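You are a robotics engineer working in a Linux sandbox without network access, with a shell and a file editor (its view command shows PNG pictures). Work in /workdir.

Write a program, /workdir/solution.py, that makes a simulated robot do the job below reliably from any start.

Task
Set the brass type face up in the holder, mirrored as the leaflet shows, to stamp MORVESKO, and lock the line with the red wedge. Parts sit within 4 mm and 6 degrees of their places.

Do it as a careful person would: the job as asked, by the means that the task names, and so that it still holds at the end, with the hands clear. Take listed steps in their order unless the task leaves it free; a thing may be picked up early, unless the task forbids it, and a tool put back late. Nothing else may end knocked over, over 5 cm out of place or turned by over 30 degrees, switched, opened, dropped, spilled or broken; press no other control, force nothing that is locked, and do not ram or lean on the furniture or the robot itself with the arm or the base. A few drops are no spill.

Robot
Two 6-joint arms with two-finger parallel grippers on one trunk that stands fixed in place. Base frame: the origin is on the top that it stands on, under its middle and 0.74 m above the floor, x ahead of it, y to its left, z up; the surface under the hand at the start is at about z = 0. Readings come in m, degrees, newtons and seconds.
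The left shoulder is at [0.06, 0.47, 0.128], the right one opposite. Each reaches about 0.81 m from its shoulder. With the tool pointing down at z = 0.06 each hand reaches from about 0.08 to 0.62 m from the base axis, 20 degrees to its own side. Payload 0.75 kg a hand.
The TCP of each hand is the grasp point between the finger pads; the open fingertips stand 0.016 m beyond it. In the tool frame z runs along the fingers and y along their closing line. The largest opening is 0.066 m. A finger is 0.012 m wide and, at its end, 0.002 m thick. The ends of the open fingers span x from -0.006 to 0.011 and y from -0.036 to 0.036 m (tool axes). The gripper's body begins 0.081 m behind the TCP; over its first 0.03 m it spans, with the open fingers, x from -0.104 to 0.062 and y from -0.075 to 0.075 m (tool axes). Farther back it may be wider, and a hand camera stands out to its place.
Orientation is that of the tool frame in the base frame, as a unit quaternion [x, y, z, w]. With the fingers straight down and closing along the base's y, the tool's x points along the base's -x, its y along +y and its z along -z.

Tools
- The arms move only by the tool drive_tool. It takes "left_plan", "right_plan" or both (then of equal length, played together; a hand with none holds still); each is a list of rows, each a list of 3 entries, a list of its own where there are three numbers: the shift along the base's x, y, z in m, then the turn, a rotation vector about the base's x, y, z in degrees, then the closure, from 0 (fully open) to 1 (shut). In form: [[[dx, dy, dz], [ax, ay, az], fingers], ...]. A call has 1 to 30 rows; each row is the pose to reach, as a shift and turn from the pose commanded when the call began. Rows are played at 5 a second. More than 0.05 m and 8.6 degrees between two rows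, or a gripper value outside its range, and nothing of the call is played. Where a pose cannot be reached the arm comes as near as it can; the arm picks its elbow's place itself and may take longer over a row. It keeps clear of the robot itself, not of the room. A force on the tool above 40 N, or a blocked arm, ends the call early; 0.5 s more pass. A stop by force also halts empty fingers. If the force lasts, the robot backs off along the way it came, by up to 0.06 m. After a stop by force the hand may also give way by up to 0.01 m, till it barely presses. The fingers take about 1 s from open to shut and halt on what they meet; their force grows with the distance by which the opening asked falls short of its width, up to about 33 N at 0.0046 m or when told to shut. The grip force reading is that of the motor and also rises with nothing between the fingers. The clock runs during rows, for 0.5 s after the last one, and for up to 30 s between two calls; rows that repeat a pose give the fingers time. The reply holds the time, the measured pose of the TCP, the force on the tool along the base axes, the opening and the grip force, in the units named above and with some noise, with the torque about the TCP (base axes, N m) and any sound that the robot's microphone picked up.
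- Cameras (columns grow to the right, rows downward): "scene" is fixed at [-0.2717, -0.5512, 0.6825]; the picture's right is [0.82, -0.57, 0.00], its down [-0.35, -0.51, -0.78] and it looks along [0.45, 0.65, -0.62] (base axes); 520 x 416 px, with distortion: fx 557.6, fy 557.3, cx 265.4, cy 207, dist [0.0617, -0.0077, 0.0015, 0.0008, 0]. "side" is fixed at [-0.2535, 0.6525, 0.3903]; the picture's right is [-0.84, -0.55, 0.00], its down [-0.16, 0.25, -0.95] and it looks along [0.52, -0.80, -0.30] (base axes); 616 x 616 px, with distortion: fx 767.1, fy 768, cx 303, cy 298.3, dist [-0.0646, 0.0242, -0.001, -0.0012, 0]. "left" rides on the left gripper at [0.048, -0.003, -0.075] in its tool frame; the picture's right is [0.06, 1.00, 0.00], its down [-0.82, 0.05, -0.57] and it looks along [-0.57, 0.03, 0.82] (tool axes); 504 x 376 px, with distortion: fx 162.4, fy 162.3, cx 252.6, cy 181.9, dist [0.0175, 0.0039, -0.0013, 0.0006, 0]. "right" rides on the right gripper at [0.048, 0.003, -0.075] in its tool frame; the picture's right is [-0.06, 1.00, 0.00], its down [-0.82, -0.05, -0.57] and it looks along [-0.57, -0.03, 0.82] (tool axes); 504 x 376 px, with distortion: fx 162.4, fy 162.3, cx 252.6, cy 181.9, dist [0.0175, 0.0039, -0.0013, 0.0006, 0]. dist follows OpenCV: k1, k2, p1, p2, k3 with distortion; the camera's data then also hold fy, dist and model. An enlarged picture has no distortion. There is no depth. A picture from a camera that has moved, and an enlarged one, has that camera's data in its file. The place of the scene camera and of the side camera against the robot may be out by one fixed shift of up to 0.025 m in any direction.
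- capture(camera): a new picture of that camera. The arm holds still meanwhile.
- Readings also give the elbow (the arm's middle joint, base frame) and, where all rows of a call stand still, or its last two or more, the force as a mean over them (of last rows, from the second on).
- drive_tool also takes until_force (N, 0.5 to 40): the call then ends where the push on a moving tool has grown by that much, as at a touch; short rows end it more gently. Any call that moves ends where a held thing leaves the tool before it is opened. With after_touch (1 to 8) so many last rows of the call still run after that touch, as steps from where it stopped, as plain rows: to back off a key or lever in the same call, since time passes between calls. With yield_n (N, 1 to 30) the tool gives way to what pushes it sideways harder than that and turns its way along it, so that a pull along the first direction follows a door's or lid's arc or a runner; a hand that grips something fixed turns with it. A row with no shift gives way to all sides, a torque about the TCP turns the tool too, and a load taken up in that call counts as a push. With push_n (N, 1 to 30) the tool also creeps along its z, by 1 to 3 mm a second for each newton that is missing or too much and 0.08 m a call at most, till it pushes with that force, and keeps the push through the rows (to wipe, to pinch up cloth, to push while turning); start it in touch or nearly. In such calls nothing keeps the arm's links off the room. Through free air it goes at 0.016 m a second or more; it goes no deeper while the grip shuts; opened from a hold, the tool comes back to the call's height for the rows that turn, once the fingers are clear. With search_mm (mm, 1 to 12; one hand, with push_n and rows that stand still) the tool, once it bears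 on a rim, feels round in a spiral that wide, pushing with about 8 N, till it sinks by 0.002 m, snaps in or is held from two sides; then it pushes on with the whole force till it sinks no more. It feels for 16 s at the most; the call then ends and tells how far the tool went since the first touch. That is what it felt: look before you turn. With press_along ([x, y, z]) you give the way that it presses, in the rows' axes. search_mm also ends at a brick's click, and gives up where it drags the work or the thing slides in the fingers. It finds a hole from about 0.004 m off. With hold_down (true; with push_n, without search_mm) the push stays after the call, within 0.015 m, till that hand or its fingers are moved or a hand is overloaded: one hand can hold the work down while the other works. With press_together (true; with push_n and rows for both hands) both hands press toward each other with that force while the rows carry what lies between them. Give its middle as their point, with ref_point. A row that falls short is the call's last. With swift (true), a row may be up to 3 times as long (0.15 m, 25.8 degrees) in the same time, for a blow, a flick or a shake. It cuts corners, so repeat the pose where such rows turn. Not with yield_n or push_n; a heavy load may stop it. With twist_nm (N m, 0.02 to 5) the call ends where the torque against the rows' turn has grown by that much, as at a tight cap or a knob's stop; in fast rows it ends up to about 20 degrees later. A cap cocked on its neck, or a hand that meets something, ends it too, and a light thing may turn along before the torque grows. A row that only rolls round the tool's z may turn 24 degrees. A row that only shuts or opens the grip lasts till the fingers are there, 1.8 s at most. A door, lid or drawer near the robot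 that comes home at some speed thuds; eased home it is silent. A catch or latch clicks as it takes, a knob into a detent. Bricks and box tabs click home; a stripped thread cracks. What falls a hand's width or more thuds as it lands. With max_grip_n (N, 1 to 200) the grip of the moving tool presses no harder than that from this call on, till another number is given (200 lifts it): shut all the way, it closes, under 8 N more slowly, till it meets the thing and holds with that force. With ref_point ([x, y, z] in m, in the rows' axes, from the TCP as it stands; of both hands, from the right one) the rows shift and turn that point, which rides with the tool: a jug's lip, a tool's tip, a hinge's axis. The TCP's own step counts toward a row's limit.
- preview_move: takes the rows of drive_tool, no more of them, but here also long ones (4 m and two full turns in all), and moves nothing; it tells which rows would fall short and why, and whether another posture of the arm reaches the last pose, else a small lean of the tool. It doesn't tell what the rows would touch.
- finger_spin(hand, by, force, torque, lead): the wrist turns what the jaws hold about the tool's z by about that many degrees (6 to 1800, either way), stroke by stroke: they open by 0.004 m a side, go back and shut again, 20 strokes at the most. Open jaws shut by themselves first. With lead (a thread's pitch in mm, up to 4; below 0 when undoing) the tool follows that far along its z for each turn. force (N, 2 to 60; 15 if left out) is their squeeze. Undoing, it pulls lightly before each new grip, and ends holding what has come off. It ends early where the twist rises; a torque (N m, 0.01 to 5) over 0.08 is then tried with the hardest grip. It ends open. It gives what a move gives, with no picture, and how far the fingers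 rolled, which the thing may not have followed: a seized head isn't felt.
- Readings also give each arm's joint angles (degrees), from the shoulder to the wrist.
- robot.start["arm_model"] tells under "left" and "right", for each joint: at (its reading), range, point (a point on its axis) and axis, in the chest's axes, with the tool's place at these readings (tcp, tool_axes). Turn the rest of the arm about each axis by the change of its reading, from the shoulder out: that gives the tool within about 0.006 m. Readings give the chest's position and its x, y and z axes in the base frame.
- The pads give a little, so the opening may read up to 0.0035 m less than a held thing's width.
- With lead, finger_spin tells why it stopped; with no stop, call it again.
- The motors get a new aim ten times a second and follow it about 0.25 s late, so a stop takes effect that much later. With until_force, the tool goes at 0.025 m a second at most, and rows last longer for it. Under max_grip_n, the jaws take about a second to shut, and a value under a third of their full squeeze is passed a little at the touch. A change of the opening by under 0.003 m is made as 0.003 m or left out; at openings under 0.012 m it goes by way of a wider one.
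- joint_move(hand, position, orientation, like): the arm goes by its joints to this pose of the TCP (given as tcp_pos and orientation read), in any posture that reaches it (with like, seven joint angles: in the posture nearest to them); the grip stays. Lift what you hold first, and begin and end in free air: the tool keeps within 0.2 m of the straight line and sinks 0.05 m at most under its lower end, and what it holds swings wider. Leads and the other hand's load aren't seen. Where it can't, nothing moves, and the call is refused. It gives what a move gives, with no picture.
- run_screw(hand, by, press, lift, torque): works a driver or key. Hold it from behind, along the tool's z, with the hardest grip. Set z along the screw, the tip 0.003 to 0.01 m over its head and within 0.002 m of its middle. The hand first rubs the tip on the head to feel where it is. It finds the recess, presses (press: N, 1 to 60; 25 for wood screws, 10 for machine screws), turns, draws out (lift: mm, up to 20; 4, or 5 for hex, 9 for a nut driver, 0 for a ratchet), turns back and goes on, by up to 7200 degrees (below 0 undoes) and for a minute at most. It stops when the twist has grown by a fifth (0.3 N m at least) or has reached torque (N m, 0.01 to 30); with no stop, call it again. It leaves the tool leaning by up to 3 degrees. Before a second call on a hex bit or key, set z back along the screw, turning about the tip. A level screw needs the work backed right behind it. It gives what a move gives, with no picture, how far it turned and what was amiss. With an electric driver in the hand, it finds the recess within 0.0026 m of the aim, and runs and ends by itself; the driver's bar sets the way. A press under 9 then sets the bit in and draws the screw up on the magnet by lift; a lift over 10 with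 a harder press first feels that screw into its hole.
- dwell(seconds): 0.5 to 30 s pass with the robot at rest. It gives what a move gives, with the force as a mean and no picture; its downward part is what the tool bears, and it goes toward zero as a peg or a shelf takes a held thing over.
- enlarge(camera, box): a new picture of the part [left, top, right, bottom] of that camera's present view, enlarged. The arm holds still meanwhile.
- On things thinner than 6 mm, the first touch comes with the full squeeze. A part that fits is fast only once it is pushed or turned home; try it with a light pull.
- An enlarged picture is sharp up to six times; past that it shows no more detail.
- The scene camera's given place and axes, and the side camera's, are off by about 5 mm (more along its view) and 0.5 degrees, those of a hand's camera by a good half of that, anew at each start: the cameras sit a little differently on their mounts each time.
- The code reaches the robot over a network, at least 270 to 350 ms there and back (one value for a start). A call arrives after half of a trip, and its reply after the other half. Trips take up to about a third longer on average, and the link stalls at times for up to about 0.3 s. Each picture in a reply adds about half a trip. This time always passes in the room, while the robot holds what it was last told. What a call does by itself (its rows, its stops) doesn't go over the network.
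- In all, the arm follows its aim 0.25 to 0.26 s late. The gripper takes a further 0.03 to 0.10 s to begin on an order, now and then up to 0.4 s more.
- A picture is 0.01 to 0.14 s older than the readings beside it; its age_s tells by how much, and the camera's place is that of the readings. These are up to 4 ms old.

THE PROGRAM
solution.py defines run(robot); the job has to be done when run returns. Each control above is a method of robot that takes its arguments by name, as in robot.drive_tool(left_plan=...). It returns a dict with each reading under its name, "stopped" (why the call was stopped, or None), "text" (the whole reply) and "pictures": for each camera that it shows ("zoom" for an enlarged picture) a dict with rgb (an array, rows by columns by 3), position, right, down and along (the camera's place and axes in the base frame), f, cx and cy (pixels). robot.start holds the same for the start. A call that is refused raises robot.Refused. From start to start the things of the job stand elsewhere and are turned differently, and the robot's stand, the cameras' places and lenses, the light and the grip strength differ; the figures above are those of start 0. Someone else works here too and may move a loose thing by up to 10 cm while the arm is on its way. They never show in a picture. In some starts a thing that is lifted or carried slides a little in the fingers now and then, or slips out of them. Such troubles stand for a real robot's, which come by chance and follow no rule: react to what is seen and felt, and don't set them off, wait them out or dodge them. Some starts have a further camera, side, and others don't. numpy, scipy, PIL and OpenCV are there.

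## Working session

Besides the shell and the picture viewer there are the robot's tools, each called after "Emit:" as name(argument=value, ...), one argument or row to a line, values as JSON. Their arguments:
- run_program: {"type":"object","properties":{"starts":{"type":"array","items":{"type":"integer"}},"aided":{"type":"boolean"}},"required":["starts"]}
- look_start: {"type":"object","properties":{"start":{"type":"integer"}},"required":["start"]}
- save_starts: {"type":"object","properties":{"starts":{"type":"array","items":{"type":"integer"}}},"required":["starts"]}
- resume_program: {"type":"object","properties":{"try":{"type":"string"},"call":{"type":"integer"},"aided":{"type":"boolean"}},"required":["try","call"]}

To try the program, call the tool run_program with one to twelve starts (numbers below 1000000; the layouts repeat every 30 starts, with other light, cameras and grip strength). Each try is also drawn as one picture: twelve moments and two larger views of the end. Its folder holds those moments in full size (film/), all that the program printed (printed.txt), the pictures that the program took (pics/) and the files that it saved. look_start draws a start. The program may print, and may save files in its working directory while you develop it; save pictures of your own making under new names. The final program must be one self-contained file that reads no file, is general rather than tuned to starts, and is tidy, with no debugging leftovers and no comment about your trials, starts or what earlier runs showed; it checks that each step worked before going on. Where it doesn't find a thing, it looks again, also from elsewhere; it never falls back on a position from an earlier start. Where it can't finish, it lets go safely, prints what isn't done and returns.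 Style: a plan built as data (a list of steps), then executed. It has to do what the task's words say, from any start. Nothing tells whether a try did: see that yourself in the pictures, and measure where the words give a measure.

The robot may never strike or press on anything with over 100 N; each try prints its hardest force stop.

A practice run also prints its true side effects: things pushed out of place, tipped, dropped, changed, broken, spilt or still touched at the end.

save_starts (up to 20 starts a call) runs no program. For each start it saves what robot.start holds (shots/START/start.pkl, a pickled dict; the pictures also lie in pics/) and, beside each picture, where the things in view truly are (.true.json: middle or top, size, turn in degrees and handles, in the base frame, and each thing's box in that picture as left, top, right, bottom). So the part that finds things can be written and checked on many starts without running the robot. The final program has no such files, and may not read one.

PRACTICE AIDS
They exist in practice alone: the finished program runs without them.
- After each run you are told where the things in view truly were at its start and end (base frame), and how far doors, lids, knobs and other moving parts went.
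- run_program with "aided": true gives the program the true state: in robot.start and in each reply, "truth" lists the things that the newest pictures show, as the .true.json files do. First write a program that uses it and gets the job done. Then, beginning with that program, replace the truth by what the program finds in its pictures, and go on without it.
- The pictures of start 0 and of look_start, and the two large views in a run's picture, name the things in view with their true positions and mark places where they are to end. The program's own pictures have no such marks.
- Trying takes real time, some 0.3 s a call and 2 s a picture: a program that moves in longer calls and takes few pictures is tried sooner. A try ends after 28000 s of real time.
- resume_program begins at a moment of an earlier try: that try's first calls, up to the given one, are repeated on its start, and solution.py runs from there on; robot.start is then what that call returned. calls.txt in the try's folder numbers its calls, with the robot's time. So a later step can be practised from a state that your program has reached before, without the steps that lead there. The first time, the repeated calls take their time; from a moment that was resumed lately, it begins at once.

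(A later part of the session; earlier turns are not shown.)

```bash
cd /workdir && sed -n 520,1000p solution.py
```

```text
        return self.chain.inverse(tcp) - self.errors[:6]

    def slack(self, tip):
        """Least distance of any joint from its limit; negative where the pose is out of reach."""
        q = self.joints_for(tip)
        return np.minimum(q - self.chain.low, self.chain.high - q).min(-1)

    # ---- calibration

    def learn(self, q, camera):
        """Refit joint offsets, base shift and camera mount to all sightings, the newest most."""
        self.sightings.append((q, camera))
        joints, cameras = map(np.array, zip(*self.sightings))
        weights = np.ones((len(joints), 1)) / self.SIGHTING_SPREAD
        weights[-1] *= 4

        def misfit(errors):
            misses = difference(self.camera_at(joints, errors), cameras) * weights
            return np.append(misses, errors / self.ERROR_SPREAD)

        self.errors = least_squares(misfit, self.errors, x_scale=self.ERROR_SPREAD, max_nfev=5).x

    def _view(self, picture):
        view = View(picture)
        if view.dist.any():
            self.tints += mat_tint(view.rgb)
        if self.tints:
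            view.rgb = view.rgb * (MAT_TINT / np.median(self.tints, 0)).astype(np.float32)
        view.frame, view.tip = self.camera_at(self.joints), self.tip
        for finger in finger_points(self.opening):
            view.hide(carry(view.tip, finger))
        return view

    def look(self):
        """A wide picture; where it shows the mat, it also improves the calibration."""
        view = self._view(self.robot.capture(camera=self.name)["pictures"][self.name])
        camera = self.ruling.locate(view, inv(self.eye), known=len(self.sightings) >= 4)
        if camera is not None:
            self.learn(self.joints, camera)
            view.frame, view.tip, view.measured = camera, camera @ inv(self.eye), True
        return view

    def zoom(self, wide, point, radius):
        """An enlarged picture around a point; wide is a picture taken from the same pose."""
        half = np.clip(radius * wide.scale(point), wide.size[1] / 12, wide.size[1] / 2) * wide.size / wide.size[1]
        middle = np.clip(wide.project(point), half, wide.size - half)
        part = [int(round(value)) for value in (*(middle - half), *(middle + half))]
        view = self._view(self.robot.enlarge(camera=self.name, box=part)["pictures"]["zoom"])
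        view.measured = wide.measured
        return view

    # ---- motion

    def take_stand(self, q):
        """Go to these joint angles through free air; afterwards the commanded pose is known exactly."""
        tcp = self.chain.forward(q)
        self.reading = self.robot.joint_move(hand=self.name, position=tcp[:3, 3].tolist(),
                                             orientation=Rotation.from_matrix(tcp[:3, :3]).as_quat().tolist())
        self.aim_known = not self.reading["stopped"]
        self.aim = np.array(q) if self.aim_known else self.joints

    def back_off(self, height):
        """After a halt: rise to a height and learn the commanded pose anew."""
        self.aim = self.joints
        rise = max(height - self.tip[2, 3], 5 * MM)
        count = int(rise / (15 * MM)) + 1
        rows = [[[0, 0, rise * min(row / count, 1)], [0, 0, 0], self.closure] for row in range(1, count + 3)]
        self.reading = self.robot.drive_tool(**{self.name + "_plan": rows})
        self.take_stand(np.minimum(self.joints, self.chain.high))

    def _rows(self, aims):
        """Rows for these commanded joint angles; their turns run on past half a circle."""
        steps = difference(self.chain.forward(aims), self.chain.forward(self.aim))
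        for before, rotvec in zip(steps[:, 3:], steps[1:, 3:]):
            if norm(rotvec - before) > np.pi:
                rotvec -= 2 * np.pi * unit(rotvec)
        return [[step[:3].tolist(), (step[3:] / DEG).tolist(), self.closure] for step in steps]

    def _may_follow(self, aims):
        """Whether the robot, asked without moving, would reach all of these commanded joint angles."""
        return "fall short" not in self.robot.preview_move(**{self.name + "_plan": self._rows(np.array(aims))})["text"]

    def find_swing_limit(self):
        """Ask how far the arm may swing toward the trunk."""
        free, blocked = 55 * DEG, 95 * DEG
        for _ in range(8):
            trial = np.array([(free + blocked) / 2, 0.45, 1.35, 0, np.pi - 1.8, 0])
            reached = self._may_follow([np.append(55 * DEG, trial[1:]), trial])
            free, blocked = (trial[0], blocked) if reached else (free, trial[0])
        self.chain.high[0] = free - 0.75 * DEG

    def clears_base(self, tip):
        """Whether the gripper keeps clear of its own arm's base in this pose; near the base, the robot is asked."""
        outward = carry(tip, (0, 0, -80 * MM)) - (self.chain.shoulder - (0, 0, 0.1))
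        if norm(outward) > 0.25:
            return True
        key = tuple(np.round(tip[:3] / (0.04, 0.04, 0.04, 3 * MM)).ravel())
        if key not in self.previewed:
            outside, inside = (self.joints_for(shift(*unit(outward) * way) @ tip) for way in (60 * MM, -4 * MM))
            self.previewed[key] = self._may_follow([*np.linspace(self.aim, outside, 25)[1:], inside])
        return self.previewed[key]

    def play(self, targets, **options):
        """Drive through these commanded joint angles, a row each unless a step is too long."""
        aims, self.previewed = [self.aim], {}
        for target in np.minimum(targets, self.chain.high + (0.25 * DEG, 1, 1, 1, 1, 1)):
            step = difference(*self.chain.forward([target, aims[-1]]))
            count = int(max(norm(step[:3]) / (40 * MM), norm(step[3:]) / (7.5 * DEG))) + 1
            aims += list(np.linspace(aims[-1], target, count + 1)[1:])
        aims = np.array(aims[1:])
        while len(aims):
            too_far = np.append(np.abs(aims - self.aim)[:30].sum(1) > 170 * DEG, True)
            count = max(1, np.argmax(too_far))
            self.reading = self.robot.drive_tool(**{self.name + "_plan": self._rows(aims[:count])}, **options)
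            stopped = self.reading["stopped"]
            if stopped or "out of reach" in self.reading["text"]:
                self.aim, self.aim_known = self.joints, False
                raise Trouble(stopped) if stopped else OutOfReach("a pose is out of reach")
            self.aim, aims = aims[count - 1], aims[count:]

    def way(self, start, goal, pace):
        """Joint angles along a straight line of the wrist, with the tool's height changing evenly."""
        ends = self.chain.forward([start, goal])
        wrists = self.chain.wrist(ends)
        step = difference(ends[1], ends[0])
        twist = abs((goal - start)[[0, 3, 5]] @ (1, 0, -1)) + abs((goal - start)[[1, 2, 4]].sum())
        count = int(max(1, np.ceil(norm(step[:3]) / pace), np.ceil(max(twist, norm(step[3:])) / (5 * DEG))))
        share = np.linspace(0, 1, count + 1)[1:, None]
        poses = self.chain.forward(start + (goal - start) * share)
        poses[:, :3, 3] += wrists[0] + (wrists[1] - wrists[0]) * share - self.chain.wrist(poses)
        poses[:, 2, 3] = ends[0, 2, 3] + step[2] * share[:, 0]
        return self.chain.inverse(poses)

    def move(self, *tips, pace=30 * MM, free=True):
        """Go straight from pose to pose, leading each joint by its friction; free moves refine that lead."""
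        start, aims = self.joints, []
        for goal in map(self.joints_for, tips):
            way = self.way(start, goal, pace)
            steps = np.diff(np.vstack([start, way]), axis=0)
            sense = np.sign(steps) * (np.abs(steps) * len(way) > self.SMALLEST_STEP)
            led = way + self.lag.mean(0) + sense * np.diff(self.lag, axis=0) / 2
            start, aims = goal, [*aims, *led, led[-1]]
        self.play(aims)
        if free:
            trailing = self.aim - self.joints
            for joint in np.flatnonzero(sense[-1]):
                side = int(sense[-1, joint] > 0)
                self.lag[side, joint] += 0.8 * (trailing[joint] - self.lag[side, joint])

    def settle(self, tip, tolerance=(0.7 * MM,) * 3, tries=6):
        """Repeat the move till the fingertips are within tolerance along the world's axes."""
        for _ in range(tries):
            self.move(tip, pace=15 * MM)
            miss = difference(self.tip, tip)
            if np.all(np.abs(miss[:3]) < tolerance) and norm(miss[3:]) < 0.8 * DEG:
                return

    def set_opening(self, opening):
        self.closure = float(np.clip(1 - opening / FULL_OPENING, 0, 1))
        self.play([self.aim] * 2)


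class Ruling:
    """Ties camera poses that are known only up to a bold square of the mat to one world frame."""

    def __init__(self):
        self.origin = None

    def locate(self, view, to_tip, known):
        """The camera's true pose, or None; known says that the predicted pose is good to a few mm."""
        found = ruling_pose(view)
        if found is None:
            return None
        camera, clarity = found
        offset = (view.frame @ to_tip - camera @ to_tip)[:2, 3]
        if self.origin is None and clarity > 1.45:
            self.origin = offset
        if self.origin is None or not (known or clarity > 1.45):
            return None
        period, limit = (BOLD_RULING, 9 * MM if known else 25 * MM) if clarity > 1.45 else (RULING, 2.5 * MM)
        camera[:2, 3] += self.origin + np.round((offset - self.origin) / period) * period
        miss = difference(camera @ to_tip, view.frame @ to_tip)
        return camera if norm(miss[:3]) < limit and norm(miss[3:]) < (3 if known else 12) * DEG else None


def finger_outline(opening):
    """Points and directions on the open fingers' outline as the hand camera sees it."""
    points, directions = [], []
    for side in (-1, 1):
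        outer, inner = np.array([4.88, 0, -0.1]) * MM, np.array([-4.88, 0, 0.1]) * MM
        back = outer + np.array([0, 2.46, 0]) * MM
        edges = ((back + np.array([2.64, 8.33, -16]) * MM, back, 16), (outer, inner, 10),
                 (inner, inner + np.array([-5.45, 1.47, -16]) * MM, 14))
        for a, b, count in edges:
            a, b = ((end + (0, opening / 2, 0)) * (1, side, 1) for end in (a, b)[::side])
            points += [a + (b - a) * share for share in np.linspace(0.12, 0.88, count)]
            directions += [unit(a - b)] * count
    return np.array(points), np.array(directions)


def sight_fingers(hand):
    """Correct the camera's place on the gripper by the open fingertips seen against the mat."""
    wide = hand.look()
    view = hand.zoom(wide, carry(wide.tip, (0, 0, -3 * MM)), 40 * MM)
    view.frame, on_mat = hand.eye, mat_mask(view.rgb)
    if on_mat.mean() < 0.3:
        return False
    image = cv2.GaussianBlur(view.rgb[..., 1].astype(np.float32), (0, 0), 1.0)
    image = np.minimum(image / np.median(image[on_mat]), 0.8)
    points, directions = finger_outline(hand.opening)
    _, normals = edge_normals(view, points, directions)
    trials = np.array(list(product(np.arange(-10, 11) * MM, repeat=3)))
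    pixels = view.project(points - trials[:, None])
    contrasts = (sample(image, pixels + 4 * normals) - sample(image, pixels - 4 * normals)).sum(1)
    errors = np.append(trials[contrasts.argmax()] / MM, 0)

    def outline(x):
        """The fingers for a camera that is off by x[:3] millimetres and rolled by x[3] degrees."""
        return points @ turn(x[3] * DEG * unit(hand.eye[:3, 3])) - x[:3] * MM

    for reach in (6, 4, 3, 2):
        pixels, normals = edge_normals(view, outline(errors), directions)
        edges, rise = find_edges(image, pixels, normals, reach)
        clear = rise > 0.04
        if clear.mean() < 0.6:
            return False
        fit = least_squares(lambda x: ((view.project(outline(x)) - edges) * normals).sum(1)[clear],
                            errors, loss="cauchy", f_scale=0.5)
        errors = fit.x
    if np.mean(np.abs(fit.fun) < 1.0) < 0.7:
        return False
    hand.mount = shift(*errors[:3] * MM) @ hand.mount
    hand.learn(*hand.sightings.pop())
    return True


# ---------------------------------------------------------------------------- types and wedge

ON_A_PLANE = np.array([5 * MM, 5 * MM, 1e-5, 1e-4, 1e-4, 0.2])
ANY_WAY = np.array([5 * MM, 5 * MM, 5 * MM, 0.3, 0.3, 0.3])
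GLYPH_CELL, GLYPH_CELLS = 0.6 * MM, 43
TO_GLYPH = shift(z=TYPE_HEIGHT / 2 + RELIEF)
COMPASS = np.array([(np.cos(angle), np.sin(angle)) for angle in np.arange(24) * 15 * DEG])
FACES = [spin(), spin(x=np.pi), spin(x=np.pi / 2), spin(x=-np.pi / 2), spin(y=np.pi / 2), spin(y=-np.pi / 2)]


def rectangle(x, y, z=0.0):
    return np.array([(x, y, z), (-x, y, z), (-x, -y, z), (x, -y, z)])


def glyph_loops(letter):
    return [np.pad(np.reshape(loop, (-1, 2)) * 0.1 * MM, ((0, 0), (0, 1))) for loop in GLYPHS[letter]]


def size_of(kind):
    return WEDGE_SIZE if kind == WEDGE else np.array([TYPE_WIDTHS[kind] * MM, TYPE_DEPTH, TYPE_HEIGHT])


def hull_of(kind, width=None):
    """Corners of a piece around the middle of its body."""
    x, y, z = size_of(kind) / 2
    if kind == WEDGE:
        levels = ((x - MM, y - MM, z), (x, y, z - MM), (x, y, 8 * MM - z), (8.2 * MM, 8.05 * MM, -z))
        return np.vstack([rectangle(*level) for level in levels])
    x = x if width is None else width / 2
    relief = rectangle(x - 2.2 * MM, 6.3 * MM) if kind == UNREAD else glyph_loops(kind)[0]
    return np.vstack([rectangle(x, y, z), rectangle(x, y, -z), carry(TO_GLYPH, relief)])


def resting(kind, frame, floor):
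    """The frame raised or lowered till the piece touches a floor."""
    return shift(z=floor - carry(frame, hull_of(kind))[:, 2].min()) @ frame


@dataclass(eq=False)
class Piece:
    """A type or the wedge: x runs along the line, y toward the letter's top, z toward its face."""
    kind: str
    frame: np.ndarray
    sure: bool = True
    sense_known: bool = False

    @property
    def place(self):
        return self.frame[:3, 3]

    @property
    def upright(self):
        return self.frame[2, 2] > np.cos(8 * DEG)

    @property
    def in_doubt(self):
        """Whether it looks alike both ways round and its label hasn't told which is which."""
        return self.kind in ALIKE_TURNS and not self.sense_known

    @property
    def box(self):
        if not self.sure:
            return shift(*self.place), np.full(3, 13 * MM)
        half = size_of(self.kind) / 2
        return box(self.frame, -half, half + (0, 0, 0 if self.kind == WEDGE else RELIEF))


def patches(view, kind, gap):
    """Pixels of each connected patch of a piece's colour; gaps of so many pixels are bridged."""
    mask = (((view.red if kind == WEDGE else view.brass) > 0.5) & (view.visible > 0)).astype(np.uint8)
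    if gap > 3:
        mask = cv2.morphologyEx(mask, cv2.MORPH_OPEN, np.ones((3, 3), np.uint8))
    joined = cv2.morphologyEx(mask, cv2.MORPH_CLOSE, np.ones((gap | 1, gap | 1), np.uint8))
    labels = cv2.connectedComponents(joined)[1] * mask
    large = 1 + np.flatnonzero(np.bincount(labels.ravel())[1:] >= 12)
    return [np.argwhere(labels == label)[:, ::-1] for label in large]


def spot_pieces(view):
    """What looks like a type or the wedge in a wide picture, placed as if it stood on the mat."""
    found, mat = [], view.light[mat_mask(view.rgb)]
    least_light = 0.88 * np.median(mat) if mat.size > 0.05 * view.light.size else 0
    for kind in (UNREAD, WEDGE):
        for patch in patches(view, kind, 3):
            cells = tuple(patch.T[::-1])
            shiny = np.percentile(view.brass[cells], 80) > 0.8 and np.percentile(view.light[cells], 90) > least_light
            if kind == UNREAD and not shiny:
                continue
            outline = view.at_height(cv2.convexHull(patch.astype(np.int32))[:, 0], MAT_Z + 10 * MM)
            moments = cv2.moments((outline[:, :2] / MM).astype(np.float32))
            if moments["m00"] > 90 and norm(np.ptp(outline, axis=0)) < 0.1:
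                frame = shift(*np.array([moments["m10"], moments["m01"]]) / moments["m00"] * MM, outline[0, 2])
                if view.facing(frame) > np.cos(55 * DEG):
                    found.append(Piece(kind, frame, sure=False))
    return found


def flattened(view, image, frame, xs, ys):
    """The image as it lies on a frame's xy plane."""
    grid = np.stack([*np.meshgrid(xs, ys), np.zeros((len(ys), len(xs)))], -1)
    return sample(image, view.project(carry(frame, grid)))


def in_sight(view, face, xs, ys, least_facing=0.3):
    """Whether a part of a face is turned toward the camera and not hidden."""
    return view.facing(face) > least_facing and flattened(view, view.visible, face, xs, ys).all()


@lru_cache
def glyph_templates(angles):
    """Normalised pictures of each face at each angle, and the masks of those faces."""
    keys, pictures, masks, fine = list(product(GLYPHS, angles)), [], [], 4
    for letter, angle in keys:
        layers = []
        for loops in (glyph_loops(letter), [rectangle(*(size_of(letter)[:2] / 2 - 0.6 * MM))]):
            canvas = np.zeros((GLYPH_CELLS * fine,) * 2, np.float32)
            cells = [carry(spin(z=angle * DEG), loop)[:, :2] / GLYPH_CELL + GLYPH_CELLS / 2 for loop in loops]
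            cv2.fillPoly(canvas, [np.round(loop * fine - 0.5).astype(np.int32) for loop in cells], 1)
            layers.append(cv2.resize(canvas, (GLYPH_CELLS,) * 2, interpolation=cv2.INTER_AREA).ravel())
        glyph, face = layers[0], (layers[1] > 0.5).astype(np.float32)
        pictures.append(unit((glyph - glyph[face > 0].mean()) * face))
        masks.append(face)
    return keys, np.array(pictures).T, np.array(masks).T


def read_glyph(view, face, span, angles=tuple(range(0, 360, 6))):
    """Best match of a letter on the plane of a face frame within span: score, letter and the piece's frame."""
    reach = int(span / GLYPH_CELL)
    steps = np.arange(-reach - GLYPH_CELLS // 2, reach + GLYPH_CELLS // 2 + 1) * GLYPH_CELL
    image = cv2.GaussianBlur(view.light, (0, 0), 0.35 * GLYPH_CELL * view.scale(face[:3, 3]))
    patch = flattened(view, image, face, steps, steps)
    windows = np.lib.stride_tricks.sliding_window_view(patch - patch.mean(), (GLYPH_CELLS,) * 2)
    windows = windows.reshape(-1, GLYPH_CELLS ** 2)
    keys, pictures, masks = glyph_templates(angles)
    scatter = windows ** 2 @ masks - (windows @ masks) ** 2 / masks.sum(0)
    scores = windows @ pictures / np.sqrt(np.maximum(scatter, 0) + 0.1 * masks.sum(0))
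    window, best = np.unravel_index(scores.argmax(), scores.shape)
    y, x = (np.array(divmod(window, 2 * reach + 1)) - reach) * GLYPH_CELL
    letter, angle = keys[best]
    return scores[window, best], letter, face @ shift(x, y) @ spin(z=angle * DEG) @ inv(TO_GLYPH)


def fit_glyph(view, letter, frame, spread):
    """Refine a type's frame by the edges of its letter and its face; returns the share of them that fit as well."""
    rim = rectangle(*size_of(letter)[:2] / 2 - 0.5 * MM, -RELIEF)[::-1]
    outline, reaches = along_edges([*glyph_loops(letter), rim], 0.8 * MM), np.array([1.2, 0.8, 0.7, 0.7, 0.7]) * MM
    fits = [fit_edges(frame @ TO_GLYPH @ spin(z=angle * DEG), outline, [(view, view.light, 0.15)], spread, reaches)
            for angle in ((0, 10, -10, 20, -20, 30, -30, 40, -40) if letter == "O" else (0,))]
    face, share = max(fits, key=lambda fit: round(fit[1], 1))
    return face @ inv(TO_GLYPH), share


def fit_wedge(view, frame):
    """Refine the frame of a standing wedge by the edges of its top; None where it isn't there."""
    half = WEDGE_SIZE / 2 - 0.5 * MM
    top, share = fit_edges(frame @ shift(z=half[2]), along_edges([rectangle(*half[:2])], MM),
                           [(view, view.bright_red, 0.15)], ON_A_PLANE, np.array([3, 2, 1.5, 1, 1]) * MM)
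    return top @ shift(z=-half[2]) if share > 0.45 else None


def read_upright(view, middles):
    """The standing type whose middle is near one of these places, or None."""
    matches = [read_glyph(view, shift(*middle) @ TO_GLYPH, 10 * MM) for middle in middles]
    score, letter, frame = max(matches, key=lambda match: match[0])
    frame, share = fit_glyph(view, letter, frame, ON_A_PLANE)
    level = fit_glyph(view, letter, frame, ANY_WAY)[0][2, 2] > np.cos(13 * DEG)
    return Piece(letter, frame) if score > 0.75 and share > 0.7 and level else None


def bears_label(view, frame):
    """Whether a standing type in this frame has print on the side below its letter's foot; None if unclear."""
    xs, ys = np.arange(-4.5, 4.6, 0.25) * MM, np.arange(0, 8.6, 0.25) * MM
    side = frame @ shift(y=-TYPE_DEPTH / 2) @ spin(x=np.pi / 2)
    if not in_sight(view, side, xs, ys, 0.21) or np.median(flattened(view, view.brass, side, xs, ys)) < 0.6:
        return None
    patch = cv2.GaussianBlur(flattened(view, view.light, side, xs, ys), (0, 0), 0.8)
    ink = np.percentile(cv2.morphologyEx(patch, cv2.MORPH_BLACKHAT, np.ones((9, 9), np.uint8)), 92) / np.median(patch)
    return None if 0.035 < ink < 0.055 else bool(ink > 0.045)


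class Silhouette:
    """How far a piece's patch of colour reaches in each direction of a picture.

    The foot of a piece that is sunk in the slot tells nothing: it is hidden, or mirrored in the steel.
    """

    def __init__(self, view, kind, place, sunk):
        self.view, self.scale = view, view.scale(place)
        middle = view.project(place)
        millimetre = MM * self.scale
        near = [patch for patch in patches(view, kind, int(2.5 * millimetre))
                if len(patch) > (6 * millimetre) ** 2 and norm(patch - middle, axis=1).min() < 12 * millimetre]
        self.found = bool(near)
        if near:
            patch = min(near, key=lambda patch: norm(patch.mean(0) - middle))
            self.extent = (patch @ COMPASS.T).max(0) + 0.5
            self.middle = 2 * (self.extent @ COMPASS) / len(COMPASS)
            self.foot = sunk & (COMPASS @ unit(view.project(place - (0, 0, MM)) - middle) > 0.1)
            self.cut = self.foot | ~view.shows(patch[(patch @ COMPASS.T).argmax(0)] + 3 * COMPASS)

    def misses(self, points, trust=1.0):
        """By how many millimetres the points' hull visibly exceeds the patch; a plain offset counts by trust."""
        pixels = self.view.project(points)
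        beyond = (pixels @ COMPASS.T - self.extent) / self.scale / MM
        excess = np.minimum(beyond.max(-2), np.where(self.view.shows(pixels)[..., None], beyond, 0).max(-2).clip(0))
        offset = excess[..., ~self.cut] @ np.linalg.pinv(COMPASS[~self.cut], 0.2).T @ COMPASS.T
        excess = excess - (1 - trust) * offset
        return np.where(self.cut, np.minimum(excess, 0), excess) * ~self.foot


class Fit(NamedTuple):
    """A piece's frame and width, and by how many millimetres it misses its silhouettes."""
    misfit: float
    frame: np.ndarray
    width: float


def fit_silhouettes(silhouettes, kind, frame, spread):
    """Refine a piece's frame, and an unread type's width."""
    def width(x):
        return np.clip(size_of(kind)[0] + x[6] * 3 * MM, 13 * MM, 19.2 * MM) if kind == UNREAD else None

    def misfit(x):
        points = carry(nudged(frame, x[:6] * spread), hull_of(kind, width(x)))
        misses = [each.misses(points, 0.4 if each.view.measured else 0.12) for each in silhouettes]
        return np.concatenate([*misses, 0.2 * x])

    fit = least_squares(misfit, np.zeros(7), loss="soft_l1", f_scale=0.3, diff_step=1e-3, max_nfev=15)
    return Fit(np.minimum(np.abs(fit.fun[:-7]), 1.5).mean(), nudged(frame, fit.x[:6] * spread), width(fit.x))


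def meeting_point(silhouettes):
    """Where the lines of sight to the silhouettes' middles come closest."""
    rays = [unit(each.view.frame[:3, :3] @ each.view.rays(each.middle)) for each in silhouettes]
    across = [np.eye(3) - np.outer(ray, ray) for ray in rays]
    return np.linalg.solve(sum(across), sum(a @ each.view.frame[:3, 3] for a, each in zip(across, silhouettes)))


def rough_frames(silhouettes, kind, width, count):
    """Distinct frames in which a piece would show about these silhouettes."""
    middle = meeting_point(silhouettes)
    turns = Rotation.from_euler("ZYZ", list(product(range(0, 360, 15), range(0, 181, 15), range(0, 180, 15))), True)
    corners = hull_of(kind, width) @ np.swapaxes(turns.as_matrix(), 1, 2) + middle
    costs = sum(np.minimum(np.abs(each.misses(corners, 0)), 2).mean(1) for each in silhouettes)
    frames = []
```

```bash
cd /workdir && sed -n 1000,1510p solution.py
```

```text
    frames = []
    for rotation in turns[np.argsort(costs)].as_matrix():
        if all((np.sum(rotation * other[:3, :3], 0) ** (2, 2, 1)).min() < 0.85 for other in frames):
            frames.append(pose(rotation, middle))
        if len(frames) == count:
            return frames


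def laid_flat(kind, frame):
    """The frame resting squarely on a floor, if it nearly does; else None."""
    axis = frame[:3, np.argmax(np.abs(frame[2, :3]))]
    axis = axis * np.sign(axis[2])
    level = nudged(frame, np.append(np.zeros(3), np.cross(axis, (0, 0, 1))))
    flat = min((resting(kind, level, floor) for floor in FLOORS), key=lambda flat: abs(flat[2, 3] - frame[2, 3]))
    return flat if axis[2] > np.cos(8 * DEG) and abs(flat[2, 3] - frame[2, 3]) < 4 * MM else None


def markedness(views, face, ys):
    """From 0 for bare brass to 1 for print or relief on a strip of a face; None if that is unseen."""
    xs, levels = np.arange(-4, 4.1, 0.4) * MM, []
    for view in views:
        if in_sight(view, face, xs, ys):
            patch = cv2.GaussianBlur(flattened(view, view.light, face, xs, ys), (0, 0), 0.7)
            contrast = cv2.morphologyEx(patch, cv2.MORPH_GRADIENT, np.ones((3, 3), np.uint8)) / np.median(patch)
            levels.append(np.percentile(contrast, 92))
    return np.clip((np.median(levels) - 0.04) / 0.08, 0, 1) if levels else None


def wrong_faces(views, fit):
    """How many parts of a type don't look as they should: only its face and its label are marked."""
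    half, ys = np.array([fit.width, TYPE_DEPTH, TYPE_HEIGHT]) / 2, np.arange(-3.6, 3.7, 0.4) * MM
    parts = [(shift(z=half[2] + RELIEF / 2), 1), (spin(x=np.pi) @ shift(z=half[2]), 0)]
    for k, z in product(range(4), (4.5 * MM, -4.5 * MM)):
        parts.append((spin(z=k * np.pi / 2) @ shift(0, -half[1 - k % 2], z) @ spin(x=np.pi / 2), k == 0 and z > 0))
    levels = [(markedness(views, fit.frame @ part, ys), marked) for part, marked in parts]
    return sum(abs(level - marked) for level, marked in levels if level is not None)


def make_out(silhouettes, kind):
    """A piece in any position, from enlarged pictures taken from several sides; or None."""
    views = [each.view for each in silhouettes]
    fits = [fit_silhouettes(silhouettes, kind, frame, ANY_WAY)
            for width in ([None] if kind == WEDGE else [14.5 * MM, 18 * MM])
            for frame in rough_frames(silhouettes, kind, width, 12 if kind == WEDGE else 4)]
    fit = min(fits, key=lambda fit: fit.misfit)
    if kind != WEDGE:
        fits = [fit_silhouettes(silhouettes, kind, fit.frame @ face @ spin(z=angle), ANY_WAY)
                for face, angle in product(FACES, (0, np.pi / 2))]
        fits += [fit._replace(frame=fit.frame @ spin(z=np.pi)) for fit in fits]
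        fit = min(fits, key=lambda fit: 3 * fit.misfit + wrong_faces(views, fit))
        if wrong_faces(views, fit) > 2.5:
            return None
        face, across = fit.frame @ TO_GLYPH, np.arange(-6, 7) * MM
        quarters = tuple(angle + nudge for angle in range(0, 360, 90) for nudge in (-5, 0, 5))
        matches = [read_glyph(view, face, 4 * MM, quarters) for view in views if in_sight(view, face, across, across)]
        score, letter, frame = max(matches, key=lambda match: match[0], default=(0, None, None))
        if score > 0.62:
            kind, fit = letter, fit_silhouettes(silhouettes, letter, frame, ANY_WAY)
    frame, flat = fit.frame, laid_flat(kind, fit.frame)
    if flat is not None and kind != UNREAD:
        frame = fit_silhouettes(silhouettes, kind, flat, ON_A_PLANE).frame
    return Piece(kind, frame) if fit.misfit < 0.6 and 0 < frame[2, 3] < FLOORS[-1] + 15 * MM else None


def refind(view, piece, sunk=False):
    """The frame of a known piece that has at most shifted a little on its floor; or None."""
    if piece.kind in GLYPHS and piece.upright:
        score, letter, frame = read_glyph(view, piece.frame @ TO_GLYPH, 7 * MM, tuple(range(-24, 25, 4)))
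        frame, share = fit_glyph(view, letter, frame, ON_A_PLANE)
        return frame if letter == piece.kind and score > 0.68 and share > 0.55 else None
    if piece.kind == WEDGE and sunk:
        return fit_wedge(view, piece.frame)
    silhouette = Silhouette(view, piece.kind, piece.place, sunk)
    if not silhouette.found:
        return None
    fit = fit_silhouettes([silhouette], piece.kind, piece.frame, ON_A_PLANE)
    return fit.frame if fit.misfit < 0.7 else None


# ---------------------------------------------------------------------------- mat, holder and leaflet

MAP_CELL = 2 * MM
MAP_X, MAP_Y = np.arange(0.03, 0.62, MAP_CELL), np.arange(-0.55, 0.55, MAP_CELL)


def top_view(views, feature, z):
    """A map of a feature at a height, merged from wide pictures; rows run along y."""
    grid = np.stack([*np.meshgrid(MAP_X, MAP_Y), np.full((len(MAP_Y), len(MAP_X)), z)], -1)
    total, weights = 0, 1e-6
    for view in views:
        pixels, sight = view.project(grid), unit(grid - view.frame[:3, 3])
        weight = view.shows(pixels) * (sight @ view.frame[:3, 2] > 0.4) * (sight[..., 2] < -0.45) * sight[..., 2] ** 6
        total, weights = total + weight * sample(feature(view).astype(np.float32), pixels), weights + weight
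    return total / weights


def find_mat(views):
    """Least and greatest x and y of the mat, or None."""
    mat = top_view(views, lambda view: mat_mask(view.rgb), MAT_Z) > 0.5
    xs, ys = MAP_X[mat.sum(0) * MAP_CELL > 0.15], MAP_Y[mat.sum(1) * MAP_CELL > 0.06]
    return np.array([[xs[0], ys[0]], [xs[-1], ys[-1]]]) if len(xs) > 50 and len(ys) > 100 else None


def fit_holder(views, frame, reaches=(2.5, 1.5, 1.2, 1.2, 1.2)):
    """Refine the holder's frame by the outline of its top; None where it isn't there."""
    outline = along_edges([rectangle(*HOLDER_HALF)], MM)
    spread = np.array([5 * MM, 0.15 * MM, 1e-5, 1e-4, 1e-4, 0.3 * DEG])
    sources = [(view, view.pale, 0.15) for view in views]
    frame, share = fit_edges(frame, outline, sources, spread, np.array(reaches) * MM)
    return frame if share > 0.35 else None


def find_holder(views, mat):
    """The holder's frame, or None."""
    grey = top_view(views, lambda view: view.grey, HOLDER_TOP).astype(np.float32)
    grey *= np.outer((MAP_Y > mat[0, 1]) & (MAP_Y < mat[1, 1]), (MAP_X > mat[0, 0]) & (MAP_X < mat[1, 0]))
    best, frame = 0.45, None
    for angle in np.arange(-20, 21, 2) * DEG:
        inner, outer = np.zeros((2, 111, 111), np.float32)
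        for canvas, half in ((inner, HOLDER_HALF), (outer, HOLDER_HALF + 8 * MM)):
            corners = carry(spin(z=angle), rectangle(*half))[:, :2] / MAP_CELL + 55
            cv2.fillConvexPoly(canvas, np.round(corners).astype(np.int32), 1)
        scores = cv2.filter2D(grey, -1, inner / inner.sum() - (outer - inner) / (outer - inner).sum())
        row, column = np.unravel_index(scores.argmax(), scores.shape)
        if scores[row, column] > best:
            best, frame = scores[row, column], shift(MAP_X[column], MAP_Y[row], HOLDER_TOP) @ spin(z=angle)
    for reaches in ((5, 4, 3), (3, 2), (2, 1.5), (1.5, 1.2)):
        if frame is not None:
            frame = fit_holder([view for view in views if view.facing(frame) > 0.7], frame, reaches)
    return frame


def find_leaflet(views, mat):
    """A box that holds the leaning leaflet; where that isn't seen, a wall behind the whole mat."""
    def paper(view):
        return (view.grey > 0.6) & (view.light > 1.15 * np.median(view.light[mat_mask(view.rgb) | (view.grey < 0.3)]))

    white = ndimage.binary_opening(top_view(views, paper, 0) * (MAP_X > mat[1, 0]) > 0.5, np.ones((3, 2)))
    ys, xs = MAP_Y[white.any(1)], MAP_X[white.argmax(1)][white.any(1)]
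    lines = list(product(mat[1, 0] + np.arange(0, 0.15, 2 * MM), np.tan(np.arange(-15, 15.1, 0.5) * DEG)))
    on_line = [np.abs(xs - x - slope * ys) < 3 * MM for x, slope in lines]
    best = int(np.argmax(np.sum(on_line, 1)))
    (x, slope), ys = lines[best], ys[on_line[best]]
    if len(ys) * MAP_CELL < 0.1:
        x, slope, ys = mat[1, 0] + 15 * MM, 0, mat[:, 1]
    middle, half_width = (ys.min() + ys.max()) / 2, max(np.ptp(ys) / 2, 0.42 - np.ptp(ys) / 2) + 10 * MM
    foot = shift(x + slope * middle - 2 * MM, middle) @ spin(z=-np.arctan(slope)) @ spin(y=26 * DEG)
    return box(foot, (0, -half_width, -0.03), (0.3, half_width, 0.31))


# ---------------------------------------------------------------------------- room to move

TRUNK_RADIUS = 75 * MM
ENTRY_GAP = 4 * MM
TRAVEL_HEIGHTS = (0.085, 0.125, 0.17)


def ring(x0, x1, y0, y1, z, spacing):
    """Points around a rectangle."""
    xs, ys = (np.linspace(a, b, int(np.ceil((b - a) / spacing)) + 1) for a, b in ((x0, x1), (y0, y1)))
    return [(x, y, z) for x, y in product(xs, ys) if x in (xs[0], xs[-1]) or y in (ys[0], ys[-1])]


def finger_points(opening):
    """Points on each of the two fingers, in the fingertip frame."""
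    gap, finger = opening / MM / 2, []
    for up in (0, 3, 6, 9, 12, 16, 20, 25, 32, 40, 50, 62, 76):
        spread = min(up, 55)
        finger += ring(-5 - 0.34 * spread, 5 + 0.17 * spread, gap, gap + 2.5 + 0.52 * spread, -up, 3 + up / 6)
    return [np.array(finger) * (MM, side * MM, MM) for side in (1, -1)]


@lru_cache
def gripper_points(opening):
    """Points on the gripper in the fingertip frame, and the distance that each is to keep from things."""
    body = [point for up in (97, 125, 160) for point in ring(-38, 38, -75, 75, -up, 14)]
    body += [point for up in (97, 125, 160) for point in ring(-107, -38, -32, 32, -up, 14)]
    body += [point for up in (84, 105, 130) for point in ring(30, 62, -22, 22, -up, 14)]
    body += [point for up in (190, 220, 250) for point in ring(-40, 40, -45, 45, -up, 30)]
    points = np.vstack([*finger_points(opening), np.array(body) * MM])
    return points, 1.2 * MM - 0.06 * points[:, 2]


def clearance(boxes, tips, opening, load=()):
    """Least spare distance of the gripper and its load, at these poses, from the trunk and the boxes."""
    points, margins = gripper_points(round(opening, 3))
    points, margins = np.vstack([points, *load]), np.append(margins, [5 * MM] * len(load))
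    tips = np.reshape(tips, (-1, 4, 4))
    world = points @ np.swapaxes(tips[:, :3, :3], 1, 2) + tips[:, None, :3, 3]
    least = (norm(world[..., :2], axis=-1) - TRUNK_RADIUS - margins).min()
    return min(least, *((box_distance(*each, world) - margins).min() for each in boxes))


def raised(tips, height):
    """The poses lifted to a height, where they are below it."""
    tips = np.array(tips)
    tips[..., 2, 3] = np.maximum(tips[..., 2, 3], height)
    return tips


def strain(hand, tips):
    """How near these poses and the way up from them come to the arm's limits: 0 to 1, or infinite beyond."""
    slack = np.minimum(hand.slack(tips), hand.slack(raised(tips, TRAVEL_HEIGHTS[0])))
    return np.where(slack > 0.3 * DEG, np.maximum(1 - slack / (6 * DEG), 0), np.inf)


class Seat(NamedTuple):
    """Where a kind of piece belongs, and where it is lowered; a type then slides up to its neighbour."""
    kind: str
    frame: np.ndarray
    entry: np.ndarray


class Bench:
    """What is known of the things on the table."""

    def __init__(self, shoulders):
        self.mat = self.holder = self.leaflet = None
        self.loose, self.line, self.dismissed, self.spare_seats = [], [], [], []
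        self.furniture = [box(shift(), (-1, -1, -0.1), (1, 1, 0))]
        for x, y, _ in shoulders:
            self.furniture += [box(shift(x, y), (-0.11, -0.09, 0), (0.11, 0.09, 0.025)),
                               box(shift(x, y), (-0.06, -0.06, 0), (0.06, 0.06, 0.2))]

    def _holder_part(self, low, high):
        return box(self.holder, np.array(low) * MM, np.array(high) * MM)

    @property
    def handle(self):
        return self._holder_part((20, -12, -24), (128, 12, 1))

    @property
    def cleats(self):
        sides = [self._holder_part((x - 5, y - 16, -24), (x + 5, y + 16, -17)) for x in (-26, 26) for y in (-80, 80)]
        return sides + [self._holder_part((-21, y - 5, -24), (21, y + 5, -17)) for y in (-91, 91)]

    @property
    def walls(self):
        (a, b), c, d = HOLDER_HALF / MM, TYPE_DEPTH / 2 / MM, SLOT_HALF_LENGTH / MM
        walls = [((-a, -b), (-c, b)), ((c, -b), (a, b)), ((-a, -b), (a, -d)), ((-a, d), (a, b))]
        return [self._holder_part((*low, -24), (*high, 0)) for low, high in walls]

    def things(self, without=None):
        """Boxes around everything that stands on the mat or near it."""
        if self.holder is None:
            return []
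        base = box(self.holder, (*-HOLDER_HALF, MAT_Z - HOLDER_TOP), (*HOLDER_HALF, -SLOT_DEPTH))
        pieces = [piece.box for piece in self.loose + self.line if piece is not without]
        return [self.leaflet, base, *self.walls, self.handle, *self.cleats, *pieces]

    def obstacles(self, without=None):
        board = [] if self.mat is None else [box(shift(), (*self.mat[0], 0), (*self.mat[1], MAT_Z))]
        return self.furniture + board + self.things(without)

    def inside_mat(self, points):
        """How far points lie inside the mat's edge."""
        return np.minimum(points[..., :2] - self.mat[0], self.mat[1] - points[..., :2]).min(-1)

    def in_slot(self, point):
        x, y, _ = np.abs(carry(inv(self.holder), point))
        return bool(x < 8 * MM and y < SLOT_HALF_LENGTH)

    def over_holder(self, point):
        return bool(np.all(np.abs(carry(inv(self.holder), point))[:2] < HOLDER_HALF))

    def rough_height(self, point):
        """About how high the middle of a piece is that lies at this place."""
        if self.over_holder(point):
            return HOLDER_TOP + 4 * MM
        return 10 * MM + (MAT_Z if self.inside_mat(point) > 0 else 0)

    def standing_places(self, view, place):
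        """Where on the line of sight to a place the middle of a standing type could be."""
        middles = [view.at_height(view.project(place), z + TYPE_HEIGHT / 2) for z in FLOORS]
        table, mat, slot, rim, on_line = middles
        possible = (self.inside_mat(table) < -5 * MM, self.inside_mat(mat) > -4 * MM, self.in_slot(slot),
                    self.over_holder(rim), any(norm((on_line - piece.place)[:2]) < 12 * MM for piece in self.line))
        return [middle for middle, may_be in zip(middles, possible) if may_be] or [table]

    def seat(self, index):
        """Where a piece of the sequence belongs; the wedge takes the middle of what the types leave."""
        kind, sizes = SEQUENCE[index], np.array([size_of(kind) for kind in SEQUENCE[:index + 1]])
        start = sizes[:-1, 0].sum() - SLOT_HALF_LENGTH
        end = SLOT_HALF_LENGTH if kind == WEDGE else start + sizes[-1, 0]
        frame = self.holder @ shift(0, (start + end) / 2, sizes[-1, 2] / 2 - SLOT_DEPTH) @ spin(z=-np.pi / 2)
        return Seat(kind, frame, frame @ shift(x=0 if kind == WEDGE else -ENTRY_GAP))

    def room_at(self, points, without=None):
        """Distance of points from the nearest thing or the mat's edge."""
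        distances = [box_distance(*each, points) for each in self.things(without)]
        return np.min([self.inside_mat(points) + 8 * MM, *distances], 0)

    def free_spots(self, without=None):
        """Places on the mat with room to set a piece down."""
        xs, ys = (np.arange(low + 20 * MM, high, 25 * MM) for low, high in self.mat.T)
        spots = np.array(list(product(xs, ys, [MAT_Z])))
        return spots[self.room_at(spots + (0, 0, 5 * MM), without) > 24 * MM]

    def masked(self, view, without=None):
        """The picture without the known things that have a piece's colour or may mirror one."""
        pieces = [piece.box for piece in self.loose + self.line if piece.sure and piece is not without]
        (a, b), (x, y, _) = HOLDER_HALF / MM, carry(inv(self.holder), view.frame[:3, 3]) / MM
        mirrors = [self._holder_part((side * a, -b, -24), (side * a, b, -1)) for side in (1, -1) if side * x > a]
        mirrors += [self._holder_part((-a, side * b, -24), (a, side * b, -1)) for side in (1, -1) if side * y > b]
        return view.without([self.handle, *self.cleats, *mirrors, *pieces])

    def refind(self, view, piece):
        sunk = self.in_slot(piece.place)
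        by_its_top = piece.upright and (sunk or piece.kind in GLYPHS)
        return refind(view if by_its_top else self.masked(view, piece), piece, sunk)

    def neighbours(self, piece):
        """The standing types near a piece, which it may have pushed."""
        return [other for other in self.loose if other is not piece and other.sure and other.upright
                and other.kind in GLYPHS and norm(other.place - piece.place) < 34 * MM]

    def notice(self, view):
        """Take note of what looks like a piece and isn't known yet."""
        for piece in spot_pieces(self.masked(view)):
            pixel = view.project(piece.place)
            places = [view.at_height(pixel, z) for z in (HOLDER_TOP + 4 * MM, MAT_Z + 10 * MM, 10 * MM)]
            piece.frame = shift(*next(place for place in places if self.rough_height(place) > place[2] - MM))
            on_leaflet = box_distance(*self.leaflet, view.at_height(pixel, 0)) < 8 * MM
            in_reach = 0.03 < piece.place[0] < 0.55 and abs(piece.place[1]) < 0.5 and norm(piece.place) > TRUNK_RADIUS
            known = [(other.place, 13 * MM if other.sure else 20 * MM) for other in self.loose + self.line]
            known += [(place, 20 * MM) for place in self.dismissed]
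            if in_reach and not on_leaflet and all(norm((piece.place - place)[:2]) > gap for place, gap in known):
                self.loose.append(piece)

    def knows(self, new):
        """Whether what was made out is a piece that is known already."""
        return any(piece.sure and norm(new.place - piece.place) < 8 * MM for piece in self.loose + self.line)

    def replace(self, old, new):
        """Put what was made out, or nothing, in the place of a rough sighting."""
        self.loose.remove(old)
        if new is None or self.knows(new):
            self.dismissed.append(old.place)
        else:
            others = [piece for piece in self.loose if norm(new.place - piece.place) > (11 if piece.sure else 18) * MM]
            self.loose = [*others, new]

# ---------------------------------------------------------------------------- choosing moves

FINGER_ROOM = 9 * MM
LEAN_RANGE = (-42 * DEG, 51 * DEG)
YAWS = np.array([spin(z=angle * DEG) for angle in range(0, 360, 15)])


@dataclass
class Hold:
    """A hand and the pose of its fingertips in a piece's frame; a rough hold only serves to get the piece clear."""
    hand: Hand
    grip: np.ndarray
    cost: float = 0.0
    finger_room: float = FINGER_ROOM
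    rough: bool = False

    def width(self, kind):
        return np.ptp(hull_of(kind) @ self.grip[:3, 1])


def grip_from(down, across, lean, rise, aside=0.0):
    """Fingertips that close along an axis of a piece, lean about it and end by rise above its middle."""
    down = unit(down - across * (across @ down))
    square = pose(np.column_stack([np.cross(across, down), across, down]))
    return square @ shift(aside, 0, -rise - 5 * MM * abs(np.sin(lean))) @ spin(y=-lean)


def lean_of(tip):
    return np.arctan2(-tip[2, 0], -tip[2, 2])


def can_set_down(tip):
    return abs(tip[2, 1]) < 0.15 and LEAN_RANGE[0] < lean_of(tip) < LEAN_RANGE[1]


class Planner:
    """Finds the next move that brings a piece toward its seat."""

    def __init__(self, hands, bench):
        self.hands, self.bench = hands, bench
        self.failed = []

    def effort(self, hold, frames):
        """Cost of a hold on a piece in these frames; a pose costs more after one failure and is out after two."""
        tips = frames @ hold.grip
        failures = sum((norm(tips[..., :3, 3] - tip[:3, 3], axis=-1) < 15 * MM)
                       & (np.sum(tips[..., :3, :3] * tip[:3, :3], (-1, -2)) > 2.95) for tip in self.failed)
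        return hold.cost + strain(hold.hand, tips) + np.where(failures < 2, 1.5 * failures, np.inf)

    def spare(self, hold, piece, frame):
        """How far the open fingers stay from other things as they come down to their hold on a piece."""
        tip = frame @ hold.grip
        tips = [tip, shift(z=35 * MM) @ tip]
        return clearance(self.bench.obstacles(piece), tips, hold.width(piece.kind) + hold.finger_room)

    def fits(self, hold, piece, frame, spare):
        """Whether a hold leaves that much to spare, and the arm can take it."""
        return self.spare(hold, piece, frame) > spare and hold.hand.clears_base(frame @ hold.grip)

    def setting_holds(self, piece, seat):
        """Holds with which a piece can be set in its seat, best first."""
        holds, obstacles = [], self.bench.obstacles(piece)
        for hand, sign, lean, aside in product(self.hands, (1, -1), (0, 8, -8, 16, -16, 24, -24, 32, -32), (0, 3, -3)):
            grip = grip_from(np.array([0, 0, -1]), np.array([0, sign, 0]), lean * DEG, 3.5 * MM, aside * MM)
            cost = float(self.effort(Hold(hand, grip, abs(lean) / 12 + abs(aside) / 6), seat.frame))
            if np.isfinite(cost) and clearance(obstacles, seat.entry @ grip, TYPE_DEPTH) > 0:
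                holds.append(Hold(hand, grip, cost))
        return sorted(holds, key=lambda hold: hold.cost)

    def carrying_holds(self, frame, rests):
        """Holds on a piece in this frame from which it can be set down in one of the rests, best first."""
        down, options = -frame[2, :3], []
        sides = [sign * axis for axis in np.eye(3)[:2] for sign in (1, -1) if abs(axis @ down) < 0.5]
        for across, lean, rest in product(sides, (0, 12, -12, 24, -24, 33, -33, 40, -40, 45, 50), rests):
            for rise, weakness in ((-3 * MM, 0), (MM, 0.3), (5 * MM, 1.5)):
                grip = grip_from(down, across, lean * DEG, rise)
                if can_set_down(rest @ grip):
                    tilt = np.arccos(min(np.abs(rest[2, :3]).max(), 1))
                    cost = max(abs(lean) * DEG, abs(lean_of(rest @ grip))) / (20 * DEG) + tilt / (10 * DEG) + weakness
                    options += [(Hold(hand, grip, cost), rest) for hand in self.hands]
        return sorted(options, key=lambda option: option[0].cost)

    def pick_among(self, holds, piece, frame, spare):
        """The cheapest of these holds that can be taken on a piece in that frame, or None."""
        costs = [float(self.effort(hold, frame)) for hold in holds]
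        return next((holds[k] for k in np.argsort(costs)
                     if np.isfinite(costs[k]) and self.fits(holds[k], piece, frame, spare)), None)

    def places(self, piece, rest):
        """Frames in which a piece may be set down on the mat."""
        free = self.bench.free_spots(piece)
        spots = pose(np.tile(np.eye(3), (len(free), 1, 1)), free)
        return (spots[:, None] @ YAWS @ resting(piece.kind, rest, 0)).reshape(-1, 4, 4)

    def put_down(self, hold, piece, rest, next_holds=()):
        """A frame on the mat for a held piece from which one of the next holds can be taken; or None."""
        goals = self.places(piece, rest)
        settled = goals @ inv(rest) @ min(FACES, key=lambda face: norm(face[2] - rest[2]))
        costs = self.effort(hold, goals) + 2 * norm(goals[:, :2, 3] - self.bench.holder[:2, 3], axis=1)
        costs += np.maximum(1 - self.bench.room_at(goals[:, :3, 3], piece) / (40 * MM), 0)
        if next_holds:
            costs += np.min([self.effort(each, settled) for each in next_holds], 0)
        for k in np.argsort(costs)[:25]:
            if np.isfinite(costs[k]) and self.fits(hold, piece, goals[k], 0):
                if not next_holds or self.pick_among(next_holds, piece, settled[k], 0):
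                    return goals[k]
        return None

    def transfer(self, piece, rests, next_holds, spare):
        """A hold and a frame on the mat that bring a piece into one of these rests; or None."""
        options = [(float(self.effort(hold, piece.frame)), hold, rest)
                   for hold, rest in self.carrying_holds(piece.frame, rests)]
        options = sorted((option for option in options if np.isfinite(option[0])), key=lambda option: option[0])
        takeable = (option for option in options if self.fits(option[1], piece, piece.frame, spare))
        for _, hold, rest in islice(takeable, 40):
            goal = self.put_down(hold, piece, rest, next_holds(rest))
            if goal is not None:
                return hold, goal
        return None

    def clearing_move(self, piece):
        """A hold and a frame on the mat that free a tilted or hemmed-in piece, by any sides; or None."""
        down, options = -piece.frame[2, :3], []
        sides = [sign * axis for axis in np.eye(3) for sign in (1, -1) if abs(axis @ down) < 0.7]
        top = np.max(hull_of(piece.kind) @ -down)
        shapes = product(sides, (0, 15, -15, 30, -30), (11, 7, 4), (0, 4, -4), (18, 9, 4.5))
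        for hand, (across, lean, depth, aside, room) in product(self.hands, shapes):
            middle = shift(z=across[2] ** 2 * RELIEF / 2)
            grip = middle @ grip_from(down, across, lean * DEG, top - depth * MM, aside * MM)
            cost = abs(lean) / 30 + abs(aside) / 6 + (11 - depth) / 5 + 8 / room + 3 * abs(across @ down)
            hold = Hold(hand, grip, cost, room * MM, rough=True)
            rests = [rest for rest in FACES if can_set_down(rest @ grip) and rest[2, 2] > -0.5]
            if rests and np.isfinite(cost := float(self.effort(hold, piece.frame))):
                overlap = max(-self.spare(hold, piece, piece.frame), 0)
                rest = min(rests, key=lambda rest: abs(lean_of(rest @ grip)) - 0.4 * rest[2, 2])
                if overlap < 4.5 * MM:
                    options.append((cost + overlap / (0.6 * MM), hold, rest))
        options.sort(key=lambda option: option[0])
        takeable = (option for option in options if option[1].hand.clears_base(piece.frame @ option[1].grip))
        for _, hold, rest in islice(takeable, 30):
            goal = self.put_down(hold, piece, rest)
            if goal is not None:
                return hold, goal
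        return None

    def next_move(self, piece, seat):
        """A hold and a frame on the mat (no frame if the piece can go straight into its seat), or None.

        A piece that can't is handed over or stood up; one that can't be stood up is laid down anew.
        """
        setting = self.setting_holds(piece, seat)
        setting = [hold for hold in setting if hold.cost < setting[0].cost + 1.6]
        standing = [spin()] + [spin(**{axis: angle * DEG}) for axis in "xy" for angle in (8, -8, 16, -16)]

        def standing_up(rest):
            return [hold for hold, _ in self.carrying_holds(rest, standing[:1])][:12]

        for spare in (0, -2 * MM):
            ready = piece.kind == seat.kind and piece.upright and not piece.in_doubt
            hold = self.pick_among(setting, piece, piece.frame, spare) if ready else None
            if hold is not None:
                return hold, None
            move = (self.transfer(piece, standing, lambda rest: setting[:12], spare)
                    or self.transfer(piece, FACES[2:], standing_up, spare)
                    or self.transfer(piece, standing, lambda rest: (), spare))
            if move is not None:
                return move
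        return self.clearing_move(piece)
```

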